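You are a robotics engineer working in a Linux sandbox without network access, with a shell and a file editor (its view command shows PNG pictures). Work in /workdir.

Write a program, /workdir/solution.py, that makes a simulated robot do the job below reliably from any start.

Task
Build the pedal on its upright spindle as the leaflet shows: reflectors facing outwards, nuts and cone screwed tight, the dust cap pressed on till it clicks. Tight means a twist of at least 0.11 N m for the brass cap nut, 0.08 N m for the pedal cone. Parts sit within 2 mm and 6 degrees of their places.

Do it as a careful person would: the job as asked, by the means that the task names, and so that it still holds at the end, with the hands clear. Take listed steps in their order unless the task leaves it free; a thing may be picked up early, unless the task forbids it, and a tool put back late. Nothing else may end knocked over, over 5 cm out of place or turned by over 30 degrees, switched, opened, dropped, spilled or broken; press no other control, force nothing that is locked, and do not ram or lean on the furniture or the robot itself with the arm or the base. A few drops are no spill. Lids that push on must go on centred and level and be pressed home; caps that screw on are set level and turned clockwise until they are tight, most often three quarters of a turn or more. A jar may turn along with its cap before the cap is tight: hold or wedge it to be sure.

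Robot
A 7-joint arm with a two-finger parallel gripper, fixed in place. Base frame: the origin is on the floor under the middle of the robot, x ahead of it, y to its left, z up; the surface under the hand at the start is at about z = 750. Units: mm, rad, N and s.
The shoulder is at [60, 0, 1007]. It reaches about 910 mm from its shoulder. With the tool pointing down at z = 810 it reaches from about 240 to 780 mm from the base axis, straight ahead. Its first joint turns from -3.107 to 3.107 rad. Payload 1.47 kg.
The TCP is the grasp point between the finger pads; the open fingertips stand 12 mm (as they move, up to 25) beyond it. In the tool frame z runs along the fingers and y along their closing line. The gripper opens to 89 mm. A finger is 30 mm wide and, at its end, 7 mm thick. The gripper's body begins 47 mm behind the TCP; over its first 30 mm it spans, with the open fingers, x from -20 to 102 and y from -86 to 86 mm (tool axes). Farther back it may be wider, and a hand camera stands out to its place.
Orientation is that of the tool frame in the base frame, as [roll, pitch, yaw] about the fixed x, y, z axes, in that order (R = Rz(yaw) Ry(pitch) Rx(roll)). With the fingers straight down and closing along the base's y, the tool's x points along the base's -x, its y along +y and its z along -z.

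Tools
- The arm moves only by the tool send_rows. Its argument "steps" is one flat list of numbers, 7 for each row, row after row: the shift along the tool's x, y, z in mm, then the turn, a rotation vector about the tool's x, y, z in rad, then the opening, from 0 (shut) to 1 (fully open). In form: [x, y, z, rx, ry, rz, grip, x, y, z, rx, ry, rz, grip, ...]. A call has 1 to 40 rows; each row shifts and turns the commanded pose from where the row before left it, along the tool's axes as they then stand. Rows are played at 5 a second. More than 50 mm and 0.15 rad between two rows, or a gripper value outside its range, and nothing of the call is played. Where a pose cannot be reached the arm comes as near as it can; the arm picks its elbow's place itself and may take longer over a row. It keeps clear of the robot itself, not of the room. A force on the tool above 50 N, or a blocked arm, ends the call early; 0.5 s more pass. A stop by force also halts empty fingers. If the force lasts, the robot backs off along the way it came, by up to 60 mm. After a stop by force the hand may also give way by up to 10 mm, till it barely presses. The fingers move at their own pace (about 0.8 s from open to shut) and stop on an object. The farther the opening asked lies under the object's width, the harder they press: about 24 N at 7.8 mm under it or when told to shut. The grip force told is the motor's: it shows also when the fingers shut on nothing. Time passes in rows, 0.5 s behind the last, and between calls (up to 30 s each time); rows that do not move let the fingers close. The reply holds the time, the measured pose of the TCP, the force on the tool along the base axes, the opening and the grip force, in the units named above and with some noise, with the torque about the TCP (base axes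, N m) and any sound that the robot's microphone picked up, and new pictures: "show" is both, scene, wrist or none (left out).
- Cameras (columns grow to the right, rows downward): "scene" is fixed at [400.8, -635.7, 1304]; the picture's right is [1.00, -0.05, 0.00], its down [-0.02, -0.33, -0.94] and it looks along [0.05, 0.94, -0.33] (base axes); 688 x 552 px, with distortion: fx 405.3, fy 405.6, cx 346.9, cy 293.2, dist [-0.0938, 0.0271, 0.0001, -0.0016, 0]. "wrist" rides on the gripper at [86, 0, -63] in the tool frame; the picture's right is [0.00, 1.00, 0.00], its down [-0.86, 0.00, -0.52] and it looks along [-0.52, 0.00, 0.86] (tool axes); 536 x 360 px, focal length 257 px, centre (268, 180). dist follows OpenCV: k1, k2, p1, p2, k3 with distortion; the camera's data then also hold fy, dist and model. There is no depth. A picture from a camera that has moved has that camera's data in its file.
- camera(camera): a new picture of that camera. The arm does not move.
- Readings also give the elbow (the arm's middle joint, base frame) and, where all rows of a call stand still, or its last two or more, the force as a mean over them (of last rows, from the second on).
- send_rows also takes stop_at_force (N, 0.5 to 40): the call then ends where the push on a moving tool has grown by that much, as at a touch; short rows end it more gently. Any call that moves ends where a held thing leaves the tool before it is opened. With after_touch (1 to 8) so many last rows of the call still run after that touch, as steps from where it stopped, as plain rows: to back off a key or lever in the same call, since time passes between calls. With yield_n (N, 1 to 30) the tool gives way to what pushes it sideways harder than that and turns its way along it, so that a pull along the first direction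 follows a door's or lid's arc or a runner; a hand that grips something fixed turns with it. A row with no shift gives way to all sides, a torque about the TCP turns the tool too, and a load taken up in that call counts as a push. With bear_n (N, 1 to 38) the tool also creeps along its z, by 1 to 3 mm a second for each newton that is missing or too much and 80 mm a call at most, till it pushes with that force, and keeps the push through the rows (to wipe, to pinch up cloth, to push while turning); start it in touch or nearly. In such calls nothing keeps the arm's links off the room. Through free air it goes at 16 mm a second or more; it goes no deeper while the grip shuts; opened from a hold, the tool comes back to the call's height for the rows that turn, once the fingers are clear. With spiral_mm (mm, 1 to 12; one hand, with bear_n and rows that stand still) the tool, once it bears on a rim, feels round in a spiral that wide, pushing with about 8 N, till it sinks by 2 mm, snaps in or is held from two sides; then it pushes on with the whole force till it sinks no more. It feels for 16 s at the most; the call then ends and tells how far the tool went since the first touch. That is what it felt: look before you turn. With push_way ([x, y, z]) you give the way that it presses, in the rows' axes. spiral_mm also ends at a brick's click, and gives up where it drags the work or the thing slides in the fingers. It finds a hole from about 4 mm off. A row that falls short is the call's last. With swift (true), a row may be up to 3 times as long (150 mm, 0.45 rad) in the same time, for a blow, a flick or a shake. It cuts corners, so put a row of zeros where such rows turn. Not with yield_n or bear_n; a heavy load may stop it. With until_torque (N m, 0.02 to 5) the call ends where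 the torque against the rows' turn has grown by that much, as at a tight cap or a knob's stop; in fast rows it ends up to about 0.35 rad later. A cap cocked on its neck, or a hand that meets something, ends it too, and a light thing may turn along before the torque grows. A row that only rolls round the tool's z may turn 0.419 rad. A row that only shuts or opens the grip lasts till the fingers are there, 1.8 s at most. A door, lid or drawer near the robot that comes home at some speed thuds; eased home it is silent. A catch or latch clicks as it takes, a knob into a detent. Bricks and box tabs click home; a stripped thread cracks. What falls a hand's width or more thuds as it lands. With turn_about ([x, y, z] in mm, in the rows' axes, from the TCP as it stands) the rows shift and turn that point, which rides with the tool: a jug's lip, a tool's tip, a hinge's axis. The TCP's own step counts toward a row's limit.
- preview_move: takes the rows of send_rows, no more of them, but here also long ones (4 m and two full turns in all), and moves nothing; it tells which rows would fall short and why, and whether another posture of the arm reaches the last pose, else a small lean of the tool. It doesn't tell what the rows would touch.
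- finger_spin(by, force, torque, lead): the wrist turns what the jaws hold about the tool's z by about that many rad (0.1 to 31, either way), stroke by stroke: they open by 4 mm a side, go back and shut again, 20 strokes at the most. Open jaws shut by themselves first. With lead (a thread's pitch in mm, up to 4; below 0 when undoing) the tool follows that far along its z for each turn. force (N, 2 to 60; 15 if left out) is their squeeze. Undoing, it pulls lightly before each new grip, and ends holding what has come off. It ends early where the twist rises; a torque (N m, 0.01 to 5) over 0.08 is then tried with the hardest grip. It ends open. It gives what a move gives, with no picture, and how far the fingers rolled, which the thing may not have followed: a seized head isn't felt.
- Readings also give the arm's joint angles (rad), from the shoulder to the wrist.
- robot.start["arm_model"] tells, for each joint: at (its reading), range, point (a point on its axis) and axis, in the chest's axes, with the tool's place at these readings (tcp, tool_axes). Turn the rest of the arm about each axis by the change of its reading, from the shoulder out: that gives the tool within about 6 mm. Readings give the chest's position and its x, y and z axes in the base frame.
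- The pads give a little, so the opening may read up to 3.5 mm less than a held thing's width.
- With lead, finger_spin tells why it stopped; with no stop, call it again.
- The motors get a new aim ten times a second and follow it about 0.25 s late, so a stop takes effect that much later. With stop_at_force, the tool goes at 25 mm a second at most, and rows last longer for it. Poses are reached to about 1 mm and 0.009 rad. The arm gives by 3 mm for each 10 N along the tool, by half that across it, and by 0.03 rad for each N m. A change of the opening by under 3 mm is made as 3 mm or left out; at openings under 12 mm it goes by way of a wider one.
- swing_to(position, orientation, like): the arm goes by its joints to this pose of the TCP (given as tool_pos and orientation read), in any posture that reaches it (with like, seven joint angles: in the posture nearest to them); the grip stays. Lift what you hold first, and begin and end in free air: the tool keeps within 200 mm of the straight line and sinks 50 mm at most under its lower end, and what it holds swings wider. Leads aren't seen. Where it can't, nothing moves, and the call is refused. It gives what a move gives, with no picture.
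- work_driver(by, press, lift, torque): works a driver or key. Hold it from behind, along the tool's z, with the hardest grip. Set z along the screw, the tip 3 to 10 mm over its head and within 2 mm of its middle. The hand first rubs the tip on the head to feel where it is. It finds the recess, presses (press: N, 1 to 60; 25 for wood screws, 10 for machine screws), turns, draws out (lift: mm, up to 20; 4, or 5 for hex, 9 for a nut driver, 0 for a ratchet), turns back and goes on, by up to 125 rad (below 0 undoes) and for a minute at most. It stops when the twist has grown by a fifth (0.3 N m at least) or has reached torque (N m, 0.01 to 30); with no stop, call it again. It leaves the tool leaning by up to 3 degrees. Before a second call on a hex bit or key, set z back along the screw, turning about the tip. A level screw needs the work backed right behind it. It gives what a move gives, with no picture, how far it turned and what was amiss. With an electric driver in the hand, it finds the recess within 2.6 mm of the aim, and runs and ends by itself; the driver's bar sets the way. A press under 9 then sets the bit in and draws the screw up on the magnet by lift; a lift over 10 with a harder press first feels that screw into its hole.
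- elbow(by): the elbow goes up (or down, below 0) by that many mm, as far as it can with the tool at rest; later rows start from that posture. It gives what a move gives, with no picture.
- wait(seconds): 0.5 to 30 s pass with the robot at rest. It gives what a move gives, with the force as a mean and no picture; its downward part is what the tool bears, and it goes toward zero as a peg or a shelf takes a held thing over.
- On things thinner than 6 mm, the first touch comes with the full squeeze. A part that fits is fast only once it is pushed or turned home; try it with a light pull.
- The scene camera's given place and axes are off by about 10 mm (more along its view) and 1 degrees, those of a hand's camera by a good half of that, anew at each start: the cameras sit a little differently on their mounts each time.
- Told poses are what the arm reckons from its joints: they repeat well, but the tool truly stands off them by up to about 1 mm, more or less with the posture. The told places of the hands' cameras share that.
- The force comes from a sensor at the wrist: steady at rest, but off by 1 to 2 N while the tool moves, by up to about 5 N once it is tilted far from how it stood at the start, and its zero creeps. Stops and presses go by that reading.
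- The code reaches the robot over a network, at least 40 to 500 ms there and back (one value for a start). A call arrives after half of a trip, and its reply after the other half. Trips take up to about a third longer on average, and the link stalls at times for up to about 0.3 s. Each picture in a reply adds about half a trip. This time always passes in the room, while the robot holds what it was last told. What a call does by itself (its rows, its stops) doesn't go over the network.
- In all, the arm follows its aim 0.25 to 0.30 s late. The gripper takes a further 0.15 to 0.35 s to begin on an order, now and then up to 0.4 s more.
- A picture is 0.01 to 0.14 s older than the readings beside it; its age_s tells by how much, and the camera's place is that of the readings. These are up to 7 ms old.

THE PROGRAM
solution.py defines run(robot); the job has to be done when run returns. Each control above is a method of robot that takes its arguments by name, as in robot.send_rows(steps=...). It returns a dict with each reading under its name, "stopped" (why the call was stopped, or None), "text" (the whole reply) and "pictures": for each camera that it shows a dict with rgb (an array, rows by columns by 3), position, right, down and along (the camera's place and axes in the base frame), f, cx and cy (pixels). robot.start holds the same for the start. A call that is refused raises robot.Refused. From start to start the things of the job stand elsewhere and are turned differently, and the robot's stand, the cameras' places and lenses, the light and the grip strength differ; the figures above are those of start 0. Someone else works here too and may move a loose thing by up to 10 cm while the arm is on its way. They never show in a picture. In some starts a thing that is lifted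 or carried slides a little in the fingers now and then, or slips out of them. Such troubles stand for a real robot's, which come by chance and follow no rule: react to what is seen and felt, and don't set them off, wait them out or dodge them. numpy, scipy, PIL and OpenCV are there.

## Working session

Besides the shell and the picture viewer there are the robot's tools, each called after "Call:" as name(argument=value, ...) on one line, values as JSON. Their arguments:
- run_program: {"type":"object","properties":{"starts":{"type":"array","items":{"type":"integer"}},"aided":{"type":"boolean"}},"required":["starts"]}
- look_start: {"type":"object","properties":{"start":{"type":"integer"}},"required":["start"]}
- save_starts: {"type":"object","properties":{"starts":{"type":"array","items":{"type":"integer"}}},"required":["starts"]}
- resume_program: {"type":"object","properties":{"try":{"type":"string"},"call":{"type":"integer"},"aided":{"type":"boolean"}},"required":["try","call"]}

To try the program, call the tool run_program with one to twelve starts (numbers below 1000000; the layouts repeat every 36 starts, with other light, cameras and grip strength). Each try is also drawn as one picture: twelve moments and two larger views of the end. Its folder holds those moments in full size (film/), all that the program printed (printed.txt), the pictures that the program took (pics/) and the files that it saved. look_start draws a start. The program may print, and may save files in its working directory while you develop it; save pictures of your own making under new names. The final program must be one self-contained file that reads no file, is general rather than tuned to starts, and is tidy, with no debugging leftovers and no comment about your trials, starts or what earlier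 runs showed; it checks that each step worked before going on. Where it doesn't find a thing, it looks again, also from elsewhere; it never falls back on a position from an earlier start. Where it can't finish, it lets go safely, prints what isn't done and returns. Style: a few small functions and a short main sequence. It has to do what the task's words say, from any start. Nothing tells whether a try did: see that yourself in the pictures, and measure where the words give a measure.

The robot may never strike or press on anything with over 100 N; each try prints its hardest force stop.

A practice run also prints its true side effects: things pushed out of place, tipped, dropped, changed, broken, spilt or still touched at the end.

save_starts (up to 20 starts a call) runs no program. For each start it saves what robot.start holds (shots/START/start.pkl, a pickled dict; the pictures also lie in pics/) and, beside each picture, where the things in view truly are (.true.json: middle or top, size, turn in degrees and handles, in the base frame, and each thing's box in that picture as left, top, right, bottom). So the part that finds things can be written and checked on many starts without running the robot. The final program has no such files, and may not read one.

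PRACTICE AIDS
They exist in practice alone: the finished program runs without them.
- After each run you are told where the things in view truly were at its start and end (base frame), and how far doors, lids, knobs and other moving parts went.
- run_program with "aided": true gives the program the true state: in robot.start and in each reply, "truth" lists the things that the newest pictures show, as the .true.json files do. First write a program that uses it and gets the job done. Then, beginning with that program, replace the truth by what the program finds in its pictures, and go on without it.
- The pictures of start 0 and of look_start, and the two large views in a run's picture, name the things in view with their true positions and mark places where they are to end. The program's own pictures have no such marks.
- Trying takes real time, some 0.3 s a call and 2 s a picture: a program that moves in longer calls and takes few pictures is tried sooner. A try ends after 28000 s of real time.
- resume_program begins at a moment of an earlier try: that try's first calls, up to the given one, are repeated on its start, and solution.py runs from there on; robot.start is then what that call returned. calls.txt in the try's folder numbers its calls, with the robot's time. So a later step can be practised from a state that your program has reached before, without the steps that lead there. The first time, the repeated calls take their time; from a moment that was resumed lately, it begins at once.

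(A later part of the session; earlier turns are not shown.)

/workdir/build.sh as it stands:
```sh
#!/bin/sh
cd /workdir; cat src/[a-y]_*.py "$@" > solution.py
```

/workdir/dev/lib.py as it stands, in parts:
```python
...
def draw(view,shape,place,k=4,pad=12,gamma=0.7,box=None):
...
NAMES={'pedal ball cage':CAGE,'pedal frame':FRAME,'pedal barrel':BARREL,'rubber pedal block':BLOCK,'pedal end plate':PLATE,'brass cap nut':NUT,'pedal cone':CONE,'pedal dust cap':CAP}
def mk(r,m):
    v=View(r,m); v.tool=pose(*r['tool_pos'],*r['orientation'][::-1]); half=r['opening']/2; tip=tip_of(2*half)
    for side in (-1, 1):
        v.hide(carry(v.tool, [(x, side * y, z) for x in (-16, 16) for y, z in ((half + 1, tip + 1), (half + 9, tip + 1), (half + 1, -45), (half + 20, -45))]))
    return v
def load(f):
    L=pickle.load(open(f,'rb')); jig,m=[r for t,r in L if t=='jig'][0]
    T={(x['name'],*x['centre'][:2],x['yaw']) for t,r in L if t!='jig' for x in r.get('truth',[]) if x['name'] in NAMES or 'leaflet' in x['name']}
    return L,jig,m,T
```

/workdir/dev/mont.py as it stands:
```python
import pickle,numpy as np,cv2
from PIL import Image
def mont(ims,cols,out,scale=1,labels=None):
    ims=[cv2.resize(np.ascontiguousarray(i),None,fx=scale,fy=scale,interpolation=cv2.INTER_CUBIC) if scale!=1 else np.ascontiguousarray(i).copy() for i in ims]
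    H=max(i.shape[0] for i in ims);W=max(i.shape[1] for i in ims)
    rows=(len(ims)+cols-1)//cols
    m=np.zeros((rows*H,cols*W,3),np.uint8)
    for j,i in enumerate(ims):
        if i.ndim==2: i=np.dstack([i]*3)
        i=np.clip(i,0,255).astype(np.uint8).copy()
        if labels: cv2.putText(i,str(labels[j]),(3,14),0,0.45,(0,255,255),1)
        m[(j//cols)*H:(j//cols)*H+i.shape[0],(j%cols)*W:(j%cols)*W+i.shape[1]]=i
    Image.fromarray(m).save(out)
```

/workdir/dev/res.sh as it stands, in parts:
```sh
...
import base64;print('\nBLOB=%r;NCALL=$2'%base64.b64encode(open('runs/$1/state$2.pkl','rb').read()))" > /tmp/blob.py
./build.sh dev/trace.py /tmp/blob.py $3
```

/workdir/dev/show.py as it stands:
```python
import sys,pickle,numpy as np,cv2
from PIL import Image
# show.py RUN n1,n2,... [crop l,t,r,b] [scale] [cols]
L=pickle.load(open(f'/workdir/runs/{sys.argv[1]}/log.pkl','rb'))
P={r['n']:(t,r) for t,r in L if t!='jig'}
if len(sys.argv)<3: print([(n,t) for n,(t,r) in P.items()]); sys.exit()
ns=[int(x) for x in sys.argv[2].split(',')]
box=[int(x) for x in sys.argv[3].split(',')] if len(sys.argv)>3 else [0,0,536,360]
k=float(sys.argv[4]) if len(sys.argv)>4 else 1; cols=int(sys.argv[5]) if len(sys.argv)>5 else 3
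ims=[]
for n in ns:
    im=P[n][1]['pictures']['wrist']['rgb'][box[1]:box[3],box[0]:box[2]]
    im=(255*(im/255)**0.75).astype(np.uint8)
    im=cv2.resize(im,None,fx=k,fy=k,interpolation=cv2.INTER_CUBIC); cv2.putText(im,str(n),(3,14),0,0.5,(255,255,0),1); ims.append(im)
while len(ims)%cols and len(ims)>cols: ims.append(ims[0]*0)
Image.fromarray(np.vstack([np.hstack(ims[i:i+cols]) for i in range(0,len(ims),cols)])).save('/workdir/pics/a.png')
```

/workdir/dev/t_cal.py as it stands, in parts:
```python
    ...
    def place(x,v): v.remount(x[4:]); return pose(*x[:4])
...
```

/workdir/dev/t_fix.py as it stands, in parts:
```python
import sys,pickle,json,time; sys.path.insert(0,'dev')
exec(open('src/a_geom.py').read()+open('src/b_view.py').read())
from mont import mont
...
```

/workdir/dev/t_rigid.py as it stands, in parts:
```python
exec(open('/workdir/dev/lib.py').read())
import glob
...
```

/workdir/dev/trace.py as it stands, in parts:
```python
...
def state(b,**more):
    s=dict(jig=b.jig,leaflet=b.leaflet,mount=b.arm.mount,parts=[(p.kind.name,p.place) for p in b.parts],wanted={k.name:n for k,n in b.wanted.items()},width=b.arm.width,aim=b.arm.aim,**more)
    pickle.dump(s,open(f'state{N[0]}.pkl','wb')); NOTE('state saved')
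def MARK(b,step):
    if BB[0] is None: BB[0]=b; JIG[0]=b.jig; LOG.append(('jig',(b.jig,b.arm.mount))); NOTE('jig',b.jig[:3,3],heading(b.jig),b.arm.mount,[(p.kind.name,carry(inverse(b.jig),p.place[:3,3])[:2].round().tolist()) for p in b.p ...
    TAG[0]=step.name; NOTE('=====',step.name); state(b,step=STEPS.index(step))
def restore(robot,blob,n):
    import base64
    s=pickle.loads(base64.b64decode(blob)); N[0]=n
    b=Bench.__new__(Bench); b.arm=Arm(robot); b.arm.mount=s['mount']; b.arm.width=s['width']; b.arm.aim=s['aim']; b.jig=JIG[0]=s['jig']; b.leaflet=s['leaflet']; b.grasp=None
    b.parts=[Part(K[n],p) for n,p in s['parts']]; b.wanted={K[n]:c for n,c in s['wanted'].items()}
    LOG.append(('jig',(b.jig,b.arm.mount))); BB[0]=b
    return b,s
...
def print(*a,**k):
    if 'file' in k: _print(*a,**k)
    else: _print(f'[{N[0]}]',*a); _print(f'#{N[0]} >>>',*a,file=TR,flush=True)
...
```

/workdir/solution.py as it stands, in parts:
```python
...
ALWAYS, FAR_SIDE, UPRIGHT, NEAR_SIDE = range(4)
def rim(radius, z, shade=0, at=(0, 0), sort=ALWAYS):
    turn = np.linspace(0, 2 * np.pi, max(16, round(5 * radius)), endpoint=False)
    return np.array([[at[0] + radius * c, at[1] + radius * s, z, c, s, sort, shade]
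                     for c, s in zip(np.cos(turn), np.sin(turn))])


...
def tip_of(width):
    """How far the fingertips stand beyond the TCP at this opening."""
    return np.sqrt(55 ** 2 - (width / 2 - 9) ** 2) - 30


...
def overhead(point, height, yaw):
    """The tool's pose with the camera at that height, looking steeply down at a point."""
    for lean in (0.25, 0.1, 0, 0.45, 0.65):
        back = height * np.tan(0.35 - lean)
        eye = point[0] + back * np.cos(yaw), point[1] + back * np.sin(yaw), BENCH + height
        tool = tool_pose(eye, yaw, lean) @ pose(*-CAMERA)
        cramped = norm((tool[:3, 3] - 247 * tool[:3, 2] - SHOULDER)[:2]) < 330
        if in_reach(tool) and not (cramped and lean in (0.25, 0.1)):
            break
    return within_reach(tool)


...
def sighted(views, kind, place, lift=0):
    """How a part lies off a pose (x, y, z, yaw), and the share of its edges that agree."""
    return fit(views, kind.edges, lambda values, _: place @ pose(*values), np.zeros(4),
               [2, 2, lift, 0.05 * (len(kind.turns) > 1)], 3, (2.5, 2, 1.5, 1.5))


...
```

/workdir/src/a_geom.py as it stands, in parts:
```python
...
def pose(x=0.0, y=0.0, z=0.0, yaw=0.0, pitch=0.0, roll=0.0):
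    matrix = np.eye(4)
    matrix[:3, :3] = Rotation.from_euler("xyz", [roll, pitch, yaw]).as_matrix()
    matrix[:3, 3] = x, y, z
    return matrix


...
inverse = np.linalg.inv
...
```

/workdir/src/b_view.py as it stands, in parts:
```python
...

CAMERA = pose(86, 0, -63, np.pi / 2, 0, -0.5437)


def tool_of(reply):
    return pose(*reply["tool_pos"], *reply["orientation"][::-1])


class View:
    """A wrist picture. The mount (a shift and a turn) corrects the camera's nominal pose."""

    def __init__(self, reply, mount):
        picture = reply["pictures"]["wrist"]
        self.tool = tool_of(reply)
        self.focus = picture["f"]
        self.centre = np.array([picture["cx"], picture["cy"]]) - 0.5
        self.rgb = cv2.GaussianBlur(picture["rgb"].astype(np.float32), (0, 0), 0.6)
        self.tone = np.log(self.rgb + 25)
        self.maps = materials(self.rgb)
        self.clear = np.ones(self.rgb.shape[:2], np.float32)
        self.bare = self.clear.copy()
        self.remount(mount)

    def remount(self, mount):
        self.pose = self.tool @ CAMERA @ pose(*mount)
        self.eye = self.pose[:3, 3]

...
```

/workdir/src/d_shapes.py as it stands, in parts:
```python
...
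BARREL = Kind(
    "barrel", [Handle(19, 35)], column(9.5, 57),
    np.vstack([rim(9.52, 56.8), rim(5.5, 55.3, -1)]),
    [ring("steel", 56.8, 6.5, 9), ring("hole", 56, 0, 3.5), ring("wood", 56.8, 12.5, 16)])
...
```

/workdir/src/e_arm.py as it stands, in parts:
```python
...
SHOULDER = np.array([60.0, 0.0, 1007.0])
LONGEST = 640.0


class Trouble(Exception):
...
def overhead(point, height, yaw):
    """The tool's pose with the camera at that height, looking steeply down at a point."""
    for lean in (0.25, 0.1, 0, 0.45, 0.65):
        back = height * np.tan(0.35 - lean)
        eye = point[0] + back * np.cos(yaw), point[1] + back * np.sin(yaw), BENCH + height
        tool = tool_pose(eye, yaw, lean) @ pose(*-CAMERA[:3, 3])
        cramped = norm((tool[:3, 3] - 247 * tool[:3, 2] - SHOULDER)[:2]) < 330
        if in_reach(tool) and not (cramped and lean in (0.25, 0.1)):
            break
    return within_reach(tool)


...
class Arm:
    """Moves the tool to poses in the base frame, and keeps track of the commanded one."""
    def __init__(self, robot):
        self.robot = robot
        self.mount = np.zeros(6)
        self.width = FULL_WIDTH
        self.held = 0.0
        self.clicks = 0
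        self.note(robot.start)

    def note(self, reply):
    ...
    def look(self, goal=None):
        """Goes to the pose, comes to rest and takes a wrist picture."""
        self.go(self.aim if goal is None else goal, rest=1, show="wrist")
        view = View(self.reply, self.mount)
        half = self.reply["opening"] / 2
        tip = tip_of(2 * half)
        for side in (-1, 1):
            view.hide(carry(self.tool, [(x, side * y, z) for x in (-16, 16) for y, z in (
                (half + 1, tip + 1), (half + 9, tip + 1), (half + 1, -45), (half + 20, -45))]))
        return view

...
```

```bash
cd /workdir && python3 - <<'E'
def sub(f,a,b):
    s=open(f).read(); assert a in s,(f,a); open(f,'w').write(s.replace(a,b))
sub('src/b_view.py','''CAMERA = pose(86, 0, -63, np.pi / 2, 0, -0.5437)


def tool_of(reply):
    return pose(*reply["tool_pos"], *reply["orientation"][::-1])


class View:
    """A wrist picture. The mount (a shift and a turn) corrects the camera's nominal pose."""

    def __init__(self, reply, mount):
        picture = reply["pictures"]["wrist"]
        self.tool = tool_of(reply)
''','''def tool_of(reply):
    return pose(*reply["tool_pos"], *reply["orientation"][::-1])


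def camera_of(reply):
    """The wrist camera's told pose in the tool's frame."""
    picture = reply["pictures"]["wrist"]
    axes = np.array([picture["right"], picture["down"], picture["along"]]).T
    camera = pose(*picture["position"])
    camera[:3, :3] = Rotation.from_matrix(axes).as_matrix()
    return inverse(tool_of(reply)) @ camera


class View:
    """A wrist picture. The mount (a shift and a turn) corrects the camera's told pose."""

    def __init__(self, reply, camera, mount):
        picture = reply["pictures"]["wrist"]
        self.tool = tool_of(reply)
        self.told = self.tool @ camera
''')
sub('src/b_view.py','self.pose = self.tool @ CAMERA @ pose(*mount)','self.pose = self.told @ pose(*mount)')
sub('src/e_arm.py','LONGEST = 640.0\n','LONGEST = 640.0\nCAMERA = np.array([86.0, 0.0, -63.0])\n')
sub('src/e_arm.py','pose(*-CAMERA[:3, 3])','pose(*-CAMERA)')
sub('src/e_arm.py','        self.mount = np.zeros(6)\n','        self.camera = camera_of(robot.start)\n        self.mount = np.zeros(6)\n')
sub('src/e_arm.py','View(self.reply, self.mount)','View(self.reply, self.camera, self.mount)')
sub('dev/lib.py','''def mk(r,m):
    v=View(r,m); v.tool=pose(*r['tool_pos'],*r['orientation'][::-1]);''','''NOM=pose(86, 0, -63, np.pi / 2, 0, -0.5437); CAM=[None]
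def mk(r,m):
    v=View(r,camera_of(r) if CAM[0] is None else CAM[0],m[:6]);''')
sub('dev/lib.py','''L=pickle.load(open(f,'rb')); jig,m=[r for t,r in L if t=='jig'][0]''','''L=pickle.load(open(f,'rb')); j=[r for t,r in L if t=='jig'][0]; jig,m=j[:2]; CAM[0]=j[2] if len(j)>2 else None''')
s=open('dev/trace.py').read()
s=s.replace("(b.jig,b.arm.mount)","(b.jig,b.arm.mount,b.arm.camera)").replace("mount=b.arm.mount,","mount=b.arm.mount,camera=b.arm.camera,")
s=s.replace("b.arm=Arm(robot);","b.arm=Arm.__new__(Arm); b.arm.robot=robot; b.arm.held=0.0; b.arm.clicks=0; b.arm.note(robot.start); b.arm.camera=s['camera'];")
open('dev/trace.py','w').write(s)
E
python3 dev/show.py 035_start6 282,284,288,306 188,100,348,300 2.5 4
```

```text
(no output)
```

View /workdir/pics/a.png

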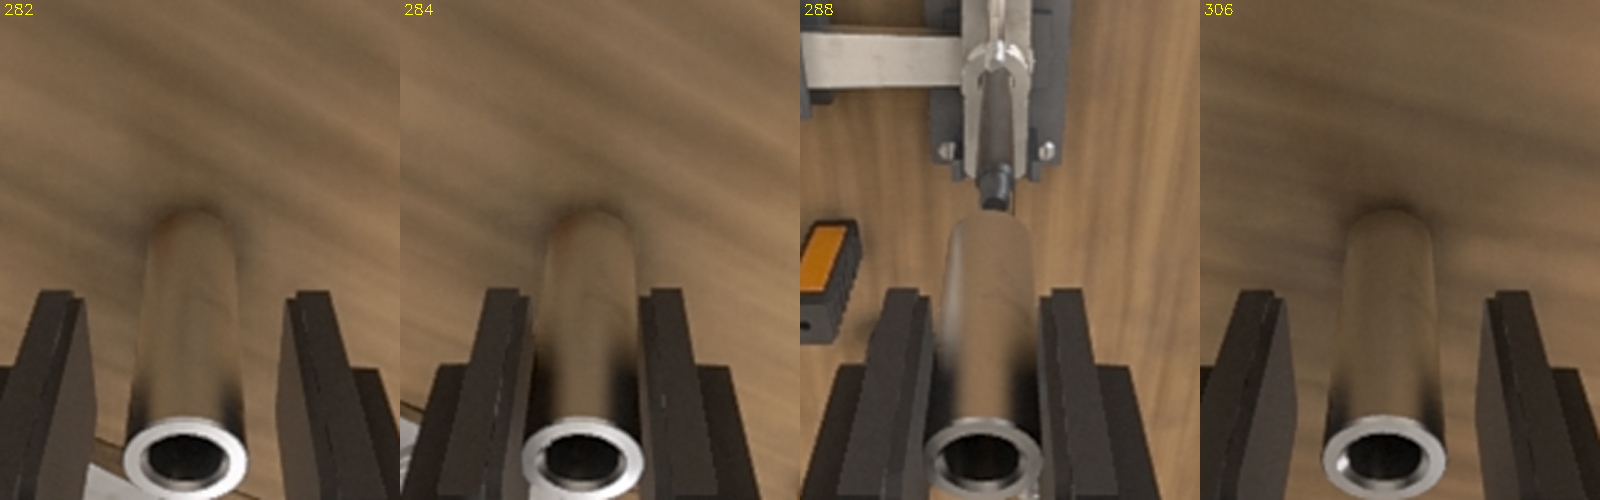

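```bash
cd /workdir && python3 - <<'E'
def sub(f,a,b):
    s=open(f).read(); assert a in s,(f,a); open(f,'w').write(s.replace(a,b))
sub('src/d_shapes.py','np.vstack([rim(9.52, 56.8), rim(5.5, 55.3, -1)]),','''np.vstack([rim(9.52, 56.8), rim(5.5, 55.7, -1, sort=FAR_SIDE),
               rim(6.6, 56.8, -1, sort=NEAR_SIDE)]),''')
E
python3 - <<'E'
exec(open('/workdir/dev/lib.py').read())
from PIL import Image
L,jig,m,T=load('/workdir/runs/035_start6/log.pkl')
P={r['n']:(t,r) for t,r in L if t!='jig'}
ims=[]
for n in (282,284,288,306,308):
    v=mk(P[n][1],m); place=v.tool@pose(0,0,35+tip_of(19),0,0,np.pi)
    o,s=sighted([v],BARREL,place); print(n,o,s)
    ims.append(draw(v,BARREL.edges,place@pose(*o),5,box=(228,250,308,320)))
Image.fromarray(np.hstack(ims)).save('pics/a.png')
E
./build.sh dev/trace.py; python3 -c "import ast;ast.parse(open('/workdir/solution.py').read())"
```

```text
282 [-0.68  -0.005  0.     0.   ] 0.7564102564102564
284 [-0.667  0.543  0.     0.   ] 0.8461538461538461
288 [-2.222  0.622  0.     0.   ] 0.6153846153846154
306 [-0.06   0.024  0.     0.   ] 0.48717948717948717
308 [-0.242  0.08   0.     0.   ] 0.6190476190476191
```

View /workdir/pics/a.png

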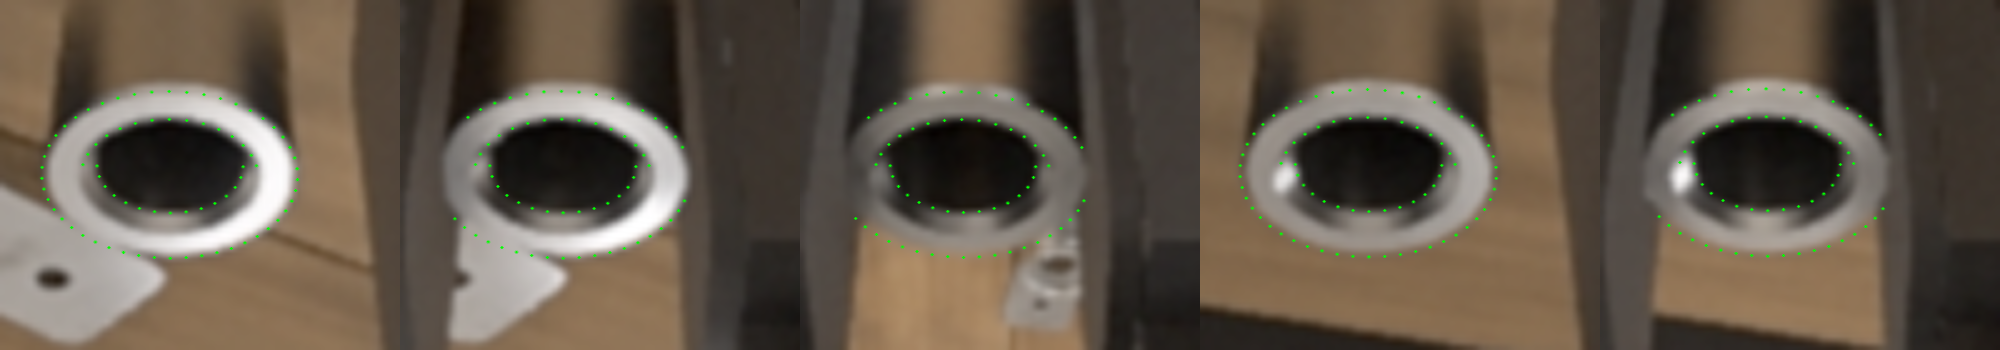

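```bash
cd /workdir && python3 - <<'E'
def sub(f,a,b):
    s=open(f).read(); assert a in s,(f,a); open(f,'w').write(s.replace(a,b))
sub('src/d_shapes.py','''np.vstack([rim(9.52, 56.8), rim(5.5, 55.7, -1, sort=FAR_SIDE),
               rim(6.6, 56.8, -1, sort=NEAR_SIDE)]),''','''np.vstack([rim(9.3, 56.8, sort=FAR_SIDE), rim(9.52, 56.2, sort=NEAR_SIDE),
               rim(5.5, 55.7, -1, sort=FAR_SIDE), rim(6.6, 56.8, -1, sort=NEAR_SIDE)]),''')
E
./build.sh dev/trace.py
```

```text
(no output)
```

Call:
run_program(starts=[1,2,3,4,5,7,8,9,10,11,12,13], aided=true)

```text
start 1: the program ran to its end; ended at 1396 s after 719 calls; force stops 0; side effects: none; picture: runs/036_start1/film.png
truly, at the start (base frame, mm): pedal ball cage middle [636.0, 149.0, 753.0], turned -59.0 degrees; pedal frame middle [454.0, 230.0, 791.0], turned 157.0 degrees; pedal barrel middle [284.0, 223.0, 778.0], turned 19.0 degrees; rubber pedal block middle [436.0, 355.0, 783.0], turned 132.0 degrees; rubber pedal block middle [529.0, 263.0, 783.0], turned -92.0 degrees; pedal end plate middle [555.0, 0.0, 756.0], turned 154.0 degrees; pedal ball cage middle [544.0, 185.0, 753.0], turned -113.0 degrees; brass cap nut middle [445.0, 125.0, 756.0], turned -57.0 degrees; pedal cone middle [765.0, -42.0, 755.0], turned -20.0 degrees; pedal dust cap middle [728.0, -114.0, 766.0], turned -128.0 degrees
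truly, at the end (base frame, mm): pedal frame middle [616.0, 78.0, 827.0], turned 134.0 degrees; rubber pedal block middle [594.0, 100.0, 823.0], turned 134.0 degrees; pedal end plate middle [615.0, 78.0, 862.0], turned 134.0 degrees; brass cap nut middle [637.0, 55.0, 866.0], turned 10.0 degrees; brass cap nut middle [594.0, 100.0, 866.0], turned -70.0 degrees; pedal dust cap middle [615.0, 78.0, 876.0], turned -158.0 degrees; pedal leaflet middle [778.0, 254.0, 883.0], turned -44.0 degrees
[223] Taking the part anew: the part slid in the fingers.
[246] Looking again: the part slipped out of the fingers.
[310] Looking again: the part is no longer where it stood.
[452] Taking the part anew: the part slid in the fingers.
[475] Taking the part anew: the part slid in the fingers.
[498] Taking the part anew: the part slid in the fingers.
[719] The pedal is built.

start 2: the program ran to its end; ended at 1379 s after 606 calls; force stops 0; side effects: none; picture: runs/036_start2/film.png
truly, at the start (base frame, mm): pedal ball cage middle [419.0, 311.0, 753.0], turned 28.0 degrees; pedal frame middle [345.0, 386.0, 791.0], turned -4.0 degrees; pedal barrel middle [598.0, 155.0, 778.0], turned 89.0 degrees; rubber pedal block middle [438.0, 376.0, 783.0], turned -164.0 degrees; rubber pedal block middle [553.0, 285.0, 783.0], turned -178.0 degrees; pedal end plate middle [695.0, 148.0, 756.0], turned 143.0 degrees; pedal ball cage middle [592.0, 323.0, 753.0], turned -123.0 degrees; brass cap nut middle [667.0, 36.0, 756.0], turned 120.0 degrees; brass cap nut middle [717.0, 67.0, 756.0], turned -32.0 degrees; pedal cone middle [751.0, -64.0, 755.0], turned 15.0 degrees; pedal dust cap middle [626.0, 221.0, 766.0], turned -31.0 degrees
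truly, at the end (base frame, mm): pedal frame middle [545.0, 219.0, 827.0], turned -46.0 degrees; pedal barrel middle [545.0, 219.0, 827.0], turned 73.0 degrees; rubber pedal block middle [523.0, 242.0, 823.0], turned 134.0 degrees; rubber pedal block middle [567.0, 197.0, 823.0], turned -47.0 degrees; pedal end plate middle [544.0, 219.0, 862.0], turned 134.0 degrees; brass cap nut middle [566.0, 197.0, 866.0], turned -121.0 degrees; brass cap nut middle [523.0, 241.0, 866.0], turned -67.0 degrees; pedal dust cap middle [544.0, 219.0, 876.0], turned -65.0 degrees; pedal leaflet middle [734.0, 377.0, 883.0], turned -48.0 degrees
[275] Taking the part anew: the part slid in the fingers.
[409] Taking the part anew: the part slid in the fingers.
[606] The pedal is built.

start 3: the program ran to its end; ended at 564 s after 254 calls; force stops 0; side effects: none; picture: runs/036_start3/film.png
truly, at the start (base frame, mm): pedal frame middle [369.0, 643.0, 791.0], turned 158.0 degrees; pedal barrel middle [329.0, 425.0, 778.0], turned -94.0 degrees; rubber pedal block middle [473.0, 417.0, 783.0], turned 72.0 degrees; rubber pedal block middle [391.0, 362.0, 783.0], turned 6.0 degrees; pedal end plate middle [436.0, 214.0, 756.0], turned -87.0 degrees; pedal ball cage middle [646.0, 336.0, 753.0], turned 177.0 degrees; brass cap nut middle [551.0, 163.0, 756.0], turned -33.0 degrees; brass cap nut middle [801.0, 6.0, 756.0], turned -87.0 degrees; pedal cone middle [570.0, 342.0, 755.0], turned -117.0 degrees; pedal dust cap middle [583.0, 274.0, 766.0], turned 146.0 degrees
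truly, at the end (base frame, mm): pedal ball cage middle [442.0, 385.0, 753.0], turned -121.0 degrees; pedal frame middle [369.0, 643.0, 791.0], turned 158.0 degrees; pedal barrel middle [329.0, 425.0, 778.0], turned -94.0 degrees; rubber pedal block middle [473.0, 417.0, 783.0], turned 72.0 degrees; rubber pedal block middle [391.0, 362.0, 783.0], turned 6.0 degrees; pedal end plate middle [436.0, 214.0, 756.0], turned -87.0 degrees; pedal ball cage middle [646.0, 336.0, 753.0], turned 177.0 degrees; brass cap nut middle [801.0, 6.0, 756.0], turned -87.0 degrees; pedal cone middle [570.0, 342.0, 755.0], turned -117.0 degrees; pedal dust cap middle [583.0, 274.0, 766.0], turned 146.0 degrees; pedal leaflet middle [701.0, 488.0, 883.0], turned -46.0 degrees
[113] Looking again: the part is no longer where it stood.
[140] Looking again: the part is no longer where it stood.
[167] Looking again: the part is no longer where it stood.
[195] Looking again: the part is no longer where it stood.
[226] Looking again: the part is no longer where it stood.
[254] Stopped: too many attempts failed. Not done: lower ball cage, frame, barrel, first rubber block, second rubber block, end plate, first cap nut, second cap nut, upper ball cage, cone, dust cap.

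start 4: the program ran to its end; ended at 875 s after 382 calls; force stops 0; side effects: none; picture: runs/036_start4/film.png
truly, at the start (base frame, mm): pedal ball cage middle [432.0, 260.0, 753.0], turned -69.0 degrees; pedal frame middle [398.0, 353.0, 791.0], turned 116.0 degrees; pedal barrel middle [372.0, 479.0, 778.0], turned 136.0 degrees; rubber pedal block middle [331.0, 316.0, 783.0], turned -88.0 degrees; rubber pedal block middle [313.0, 420.0, 783.0], turned 68.0 degrees; pedal end plate middle [522.0, 235.0, 756.0], turned -117.0 degrees; pedal ball cage middle [567.0, 168.0, 753.0], turned -48.0 degrees; brass cap nut middle [665.0, 273.0, 756.0], turned 167.0 degrees; brass cap nut middle [632.0, 194.0, 756.0], turned -135.0 degrees; pedal cone middle [469.0, 422.0, 755.0], turned 86.0 degrees; pedal dust cap middle [687.0, 130.0, 766.0], turned 33.0 degrees
truly, at the end (base frame, mm): pedal frame middle [474.0, 361.0, 827.0], turned 134.0 degrees; pedal barrel middle [474.0, 360.0, 827.0], turned 30.0 degrees; rubber pedal block middle [452.0, 383.0, 823.0], turned 135.0 degrees; rubber pedal block middle [496.0, 338.0, 823.0], turned -45.0 degrees; pedal end plate middle [474.0, 361.0, 862.0], turned 134.0 degrees; pedal ball cage middle [474.0, 360.0, 868.0], turned -108.0 degrees; brass cap nut middle [452.0, 383.0, 866.0], turned 82.0 degrees; brass cap nut middle [495.0, 338.0, 866.0], turned -25.0 degrees; pedal cone middle [469.0, 422.0, 755.0], turned 86.0 degrees; pedal dust cap middle [687.0, 130.0, 766.0], turned 33.0 degrees; pedal leaflet middle [663.0, 535.0, 883.0], turned -45.0 degrees
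[382] Stopped: there is no room for the fingers at the cone. Not done: cone, dust cap.

start 5: the program ran to its end; ended at 1024 s after 419 calls; force stops 0; side effects: none; picture: runs/036_start5/film.png
truly, at the start (base frame, mm): pedal ball cage middle [587.0, 12.0, 753.0], turned -113.0 degrees; pedal frame middle [317.0, 277.0, 791.0], turned -33.0 degrees; pedal barrel middle [423.0, 380.0, 778.0], turned -98.0 degrees; rubber pedal block middle [190.0, 320.0, 783.0], turned -93.0 degrees; rubber pedal block middle [433.0, 237.0, 783.0], turned 24.0 degrees; pedal end plate middle [791.0, -13.0, 756.0], turned -160.0 degrees; pedal ball cage middle [554.0, 214.0, 753.0], turned -95.0 degrees; brass cap nut middle [711.0, -110.0, 756.0], turned -40.0 degrees; brass cap nut middle [651.0, 120.0, 756.0], turned 48.0 degrees; pedal cone middle [603.0, -89.0, 755.0], turned -74.0 degrees; pedal dust cap middle [715.0, 33.0, 766.0], turned 24.0 degrees
truly, at the end (base frame, mm): pedal frame middle [545.0, 148.0, 827.0], turned -46.0 degrees; rubber pedal block middle [566.0, 125.0, 823.0], turned -47.0 degrees; rubber pedal block middle [523.0, 171.0, 823.0], turned 136.0 degrees; pedal end plate middle [545.0, 148.0, 862.0], turned 134.0 degrees; pedal ball cage middle [554.0, 214.0, 753.0], turned -95.0 degrees; brass cap nut middle [566.0, 126.0, 866.0], turned 83.0 degrees; brass cap nut middle [523.0, 171.0, 866.0], turned 22.0 degrees; pedal cone middle [603.0, -89.0, 755.0], turned -74.0 degrees; pedal dust cap middle [715.0, 33.0, 766.0], turned 24.0 degrees; pedal leaflet middle [685.0, 352.0, 883.0], turned -41.0 degrees
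[419] Stopped: there is no room for the fingers at the ball cage. Not done: upper ball cage, cone, dust cap.

start 7: the program ran to its end; ended at 682 s after 304 calls; force stops 0; side effects: none; picture: runs/036_start7/film.png
truly, at the start (base frame, mm): pedal ball cage middle [414.0, 240.0, 753.0], turned -89.0 degrees; pedal frame middle [225.0, 436.0, 791.0], turned -90.0 degrees; pedal barrel middle [70.0, 516.0, 778.0], turned -2.0 degrees; rubber pedal block middle [314.0, 379.0, 783.0], turned -152.0 degrees; rubber pedal block middle [207.0, 614.0, 783.0], turned -60.0 degrees; pedal end plate middle [596.0, 62.0, 756.0], turned 97.0 degrees; pedal ball cage middle [347.0, 248.0, 753.0], turned 86.0 degrees; brass cap nut middle [241.0, 340.0, 756.0], turned 151.0 degrees; brass cap nut middle [668.0, 105.0, 756.0], turned 124.0 degrees; pedal cone middle [454.0, 81.0, 755.0], turned 113.0 degrees; pedal dust cap middle [593.0, 244.0, 766.0], turned -132.0 degrees; pedal leaflet middle [525.0, 517.0, 883.0], turned -48.0 degrees
truly, at the end (base frame, mm): pedal ball cage middle [474.0, 191.0, 753.0], turned -45.0 degrees; pedal frame middle [158.0, 402.0, 758.0], turned -86.0 degrees; pedal barrel middle [70.0, 516.0, 778.0], turned -2.0 degrees; rubber pedal block middle [316.0, 459.0, 783.0], turned 151.0 degrees; rubber pedal block middle [207.0, 614.0, 783.0], turned -60.0 degrees; pedal end plate middle [596.0, 62.0, 756.0], turned 97.0 degrees; brass cap nut middle [241.0, 340.0, 756.0], turned 151.0 degrees; pedal cone middle [454.0, 81.0, 755.0], turned 113.0 degrees; pedal dust cap middle [593.0, 244.0, 766.0], turned -132.0 degrees; pedal leaflet middle [525.0, 517.0, 883.0], turned -48.0 degrees
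[178] Looking again: the part slipped out of the fingers.
[203] Looking again: the frame was not found.
[228] Looking again: the frame was not found.
[254] Looking again: the frame was not found.
[279] Looking again: the frame was not found.
[304] Stopped: too many attempts failed. Not done: frame, barrel, first rubber block, second rubber block, end plate, first cap nut, second cap nut, upper ball cage, cone, dust cap.

start 8: the program ran to its end; ended at 1140 s after 514 calls; force stops 0; side effects: none; picture: runs/036_start8/film.png
truly, at the start (base frame, mm): pedal ball cage middle [305.0, 298.0, 753.0], turned 40.0 degrees; pedal frame middle [398.0, 263.0, 791.0], turned -138.0 degrees; pedal barrel middle [218.0, 662.0, 778.0], turned 180.0 degrees; rubber pedal block middle [83.0, 424.0, 783.0], turned 3.0 degrees; rubber pedal block middle [147.0, 548.0, 783.0], turned -73.0 degrees; pedal end plate middle [286.0, 451.0, 756.0], turned 179.0 degrees; pedal ball cage middle [221.0, 298.0, 753.0], turned 50.0 degrees; brass cap nut middle [401.0, 82.0, 756.0], turned -94.0 degrees; brass cap nut middle [463.0, 198.0, 756.0], turned -153.0 degrees; pedal cone middle [454.0, 321.0, 755.0], turned -33.0 degrees; pedal dust cap middle [652.0, 151.0, 766.0], turned -82.0 degrees; pedal leaflet middle [472.0, 563.0, 883.0], turned -44.0 degrees
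truly, at the end (base frame, mm): pedal frame middle [332.0, 361.0, 827.0], turned -46.0 degrees; pedal barrel middle [333.0, 360.0, 827.0], turned -121.0 degrees; rubber pedal block middle [311.0, 383.0, 823.0], turned 134.0 degrees; rubber pedal block middle [354.0, 338.0, 823.0], turned -46.0 degrees; pedal end plate middle [332.0, 361.0, 862.0], turned -46.0 degrees; brass cap nut middle [354.0, 339.0, 866.0], turned -6.0 degrees; brass cap nut middle [311.0, 383.0, 866.0], turned 11.0 degrees; pedal dust cap middle [332.0, 361.0, 876.0], turned 38.0 degrees; pedal leaflet middle [472.0, 563.0, 883.0], turned -44.0 degrees
truly, parts that move: light switch rocker turns from -7 (shut) to 7 (open) degrees: 7 at the start, 7 to 7 on the way, 7 at the end
[514] The pedal is built.

start 9: the program ran to its end; ended at 1328 s after 591 calls; force stops 0; side effects: none; picture: runs/036_start9/film.png
truly, at the start (base frame, mm): pedal ball cage middle [240.0, 352.0, 753.0], turned -83.0 degrees; pedal frame middle [368.0, 452.0, 791.0], turned 39.0 degrees; pedal barrel middle [500.0, 345.0, 778.0], turned -26.0 degrees; rubber pedal block middle [323.0, 347.0, 783.0], turned -121.0 degrees; rubber pedal block middle [315.0, 639.0, 783.0], turned 143.0 degrees; pedal end plate middle [627.0, 125.0, 756.0], turned 97.0 degrees; pedal ball cage middle [295.0, 474.0, 753.0], turned -150.0 degrees; brass cap nut middle [659.0, 26.0, 756.0], turned 178.0 degrees; brass cap nut middle [399.0, 237.0, 756.0], turned 50.0 degrees; pedal cone middle [533.0, 302.0, 755.0], turned 37.0 degrees; pedal dust cap middle [541.0, 244.0, 766.0], turned 53.0 degrees
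truly, at the end (base frame, mm): pedal frame middle [439.0, 325.0, 827.0], turned -45.0 degrees; rubber pedal block middle [417.0, 348.0, 823.0], turned 134.0 degrees; pedal end plate middle [439.0, 325.0, 862.0], turned -46.0 degrees; brass cap nut middle [460.0, 303.0, 866.0], turned -85.0 degrees; brass cap nut middle [417.0, 347.0, 866.0], turned -23.0 degrees; pedal dust cap middle [439.0, 325.0, 876.0], turned -22.0 degrees; pedal leaflet middle [585.0, 529.0, 883.0], turned -45.0 degrees
[136] Taking the part anew: the part slid in the fingers.
[591] The pedal is built.

start 10: the program ran to its end; ended at 1147 s after 523 calls; force stops 0; side effects: none; picture: runs/036_start10/film.png
truly, at the start (base frame, mm): pedal ball cage middle [312.0, 479.0, 753.0], turned -73.0 degrees; pedal frame middle [395.0, 462.0, 791.0], turned 16.0 degrees; pedal barrel middle [360.0, 299.0, 778.0], turned 112.0 degrees; rubber pedal block middle [268.0, 589.0, 783.0], turned 149.0 degrees; rubber pedal block middle [161.0, 434.0, 783.0], turned 68.0 degrees; pedal end plate middle [397.0, 195.0, 756.0], turned -128.0 degrees; pedal ball cage middle [518.0, 41.0, 753.0], turned -49.0 degrees; brass cap nut middle [658.0, 266.0, 756.0], turned -172.0 degrees; brass cap nut middle [274.0, 338.0, 756.0], turned 102.0 degrees; pedal cone middle [453.0, 303.0, 755.0], turned -150.0 degrees; pedal dust cap middle [738.0, 164.0, 766.0], turned 44.0 degrees
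truly, at the end (base frame, mm): pedal frame middle [403.0, 361.0, 827.0], turned -46.0 degrees; pedal barrel middle [403.0, 360.0, 827.0], turned -26.0 degrees; rubber pedal block middle [425.0, 338.0, 823.0], turned -46.0 degrees; rubber pedal block middle [381.0, 383.0, 823.0], turned 134.0 degrees; pedal end plate middle [403.0, 361.0, 862.0], turned -45.0 degrees; brass cap nut middle [425.0, 339.0, 866.0], turned -74.0 degrees; brass cap nut middle [382.0, 383.0, 866.0], turned -17.0 degrees; pedal dust cap middle [403.0, 361.0, 876.0], turned 163.0 degrees; pedal leaflet middle [588.0, 514.0, 883.0], turned -44.0 degrees
truly, parts that move: light switch rocker turns from -7 (shut) to 7 (open) degrees: 7 at the start, 7 to 7 on the way, 7 at the end
[215] Taking the part anew: the part slid in the fingers.
[239] Taking the part anew: the part slid in the fingers.
[523] The pedal is built.

start 11: the program ran to its end; ended at 896 s after 411 calls; force stops 0; side effects: none; picture: runs/036_start11/film.png
truly, at the start (base frame, mm): pedal ball cage middle [583.0, -108.0, 753.0], turned -91.0 degrees; pedal frame middle [262.0, -440.0, 791.0], turned -109.0 degrees; pedal barrel middle [397.0, -467.0, 778.0], turned -121.0 degrees; rubber pedal block middle [329.0, -230.0, 783.0], turned -47.0 degrees; rubber pedal block middle [289.0, 29.0, 783.0], turned -37.0 degrees; pedal end plate middle [267.0, -665.0, 756.0], turned -109.0 degrees; pedal ball cage middle [433.0, -341.0, 753.0], turned -169.0 degrees; brass cap nut middle [332.0, -596.0, 756.0], turned 58.0 degrees; brass cap nut middle [263.0, -559.0, 756.0], turned -126.0 degrees; pedal cone middle [320.0, -533.0, 755.0], turned 133.0 degrees; pedal dust cap middle [479.0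, -695.0, 766.0], turned 36.0 degrees
truly, at the end (base frame, mm): pedal frame middle [390.0, -380.0, 827.0], turned -91.0 degrees; rubber pedal block middle [389.0, -411.0, 823.0], turned -91.0 degrees; pedal end plate middle [390.0, -380.0, 862.0], turned -91.0 degrees; pedal ball cage middle [433.0, -341.0, 753.0], turned -169.0 degrees; brass cap nut middle [390.0, -411.0, 866.0], turned -170.0 degrees; brass cap nut middle [391.0, -349.0, 866.0], turned -147.0 degrees; pedal cone middle [320.0, -533.0, 755.0], turned 133.0 degrees; pedal dust cap middle [479.0, -695.0, 766.0], turned 36.0 degrees; pedal leaflet middle [640.0, -384.0, 883.0], turned -92.0 degrees
[411] Stopped: there is no room for the fingers at the ball cage. Not done: upper ball cage, cone, dust cap.

start 12: the program ran to its end; ended at 547 s after 281 calls; force stops 0; side effects: none; picture: runs/036_start12/film.png
truly, at the start (base frame, mm): pedal ball cage middle [365.0, -395.0, 753.0], turned -64.0 degrees; pedal frame middle [526.0, -154.0, 791.0], turned -31.0 degrees; pedal barrel middle [321.0, -231.0, 778.0], turned 96.0 degrees; rubber pedal block middle [325.0, -71.0, 783.0], turned -15.0 degrees; rubber pedal block middle [347.0, 171.0, 783.0], turned -106.0 degrees; pedal end plate middle [453.0, -384.0, 756.0], turned 116.0 degrees; pedal ball cage middle [527.0, -295.0, 753.0], turned -35.0 degrees; brass cap nut middle [379.0, -488.0, 756.0], turned 69.0 degrees; brass cap nut middle [438.0, -33.0, 756.0], turned -100.0 degrees; pedal cone middle [402.0, -308.0, 755.0], turned -151.0 degrees; pedal dust cap middle [494.0, -509.0, 766.0], turned -24.0 degrees; pedal leaflet middle [693.0, -151.0, 883.0], turned -91.0 degrees
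truly, at the end (base frame, mm): pedal ball cage middle [365.0, -395.0, 753.0], turned -64.0 degrees; pedal frame middle [440.0, -230.0, 831.0], turned -124.0 degrees; pedal barrel middle [321.0, -231.0, 778.0], turned 96.0 degrees; rubber pedal block middle [325.0, -71.0, 783.0], turned -15.0 degrees; rubber pedal block middle [347.0, 171.0, 783.0], turned -106.0 degrees; pedal end plate middle [453.0, -384.0, 756.0], turned 116.0 degrees; brass cap nut middle [379.0, -488.0, 756.0], turned 69.0 degrees; brass cap nut middle [438.0, -33.0, 756.0], turned -100.0 degrees; pedal cone middle [498.0, 100.0, 755.0], turned -61.0 degrees; pedal dust cap middle [494.0, -509.0, 766.0], turned -24.0 degrees
truly, parts that move: light switch rocker turns from -7 (shut) to 7 (open) degrees: 7 at the start, 7 to 7 on the way, 7 at the end
[189] Looking again: the part slipped out of the fingers.
[207] Looking again: the frame was not found.
[225] Looking again: the frame was not found.
[245] Looking again: the frame was not found.
[263] Looking again: the frame was not found.
[281] Stopped: too many attempts failed. Not done: frame, barrel, first rubber block, second rubber block, end plate, first cap nut, second cap nut, upper ball cage, cone, dust cap.

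start 13: the program ran to its end; ended at 1213 s after 583 calls; force stops 0; side effects: none; picture: runs/036_start13/film.png
truly, at the start (base frame, mm): pedal ball cage middle [543.0, 280.0, 753.0], turned -78.0 degrees; pedal frame middle [466.0, 209.0, 791.0], turned 57.0 degrees; pedal barrel middle [127.0, 584.0, 778.0], turned -3.0 degrees; rubber pedal block middle [262.0, 320.0, 783.0], turned 69.0 degrees; rubber pedal block middle [233.0, 462.0, 783.0], turned 142.0 degrees; pedal end plate middle [436.0, 71.0, 756.0], turned -52.0 degrees; pedal ball cage middle [318.0, 396.0, 753.0], turned 11.0 degrees; brass cap nut middle [405.0, 356.0, 756.0], turned 125.0 degrees; brass cap nut middle [671.0, 19.0, 756.0], turned 115.0 degrees; pedal cone middle [577.0, 134.0, 755.0], turned -82.0 degrees; pedal dust cap middle [332.0, 258.0, 766.0], turned -174.0 degrees
truly, at the end (base frame, mm): pedal frame middle [403.0, 290.0, 827.0], turned 134.0 degrees; rubber pedal block middle [382.0, 312.0, 823.0], turned 134.0 degrees; rubber pedal block middle [425.0, 267.0, 823.0], turned -46.0 degrees; pedal end plate middle [403.0, 290.0, 862.0], turned -46.0 degrees; brass cap nut middle [382.0, 312.0, 866.0], turned -23.0 degrees; brass cap nut middle [425.0, 268.0, 866.0], turned -117.0 degrees; pedal dust cap middle [403.0, 290.0, 876.0], turned 96.0 degrees; pedal leaflet middle [582.0, 469.0, 883.0], turned -45.0 degrees
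[475] Taking the part anew: the part did not go on.
[583] The pedal is built.
```

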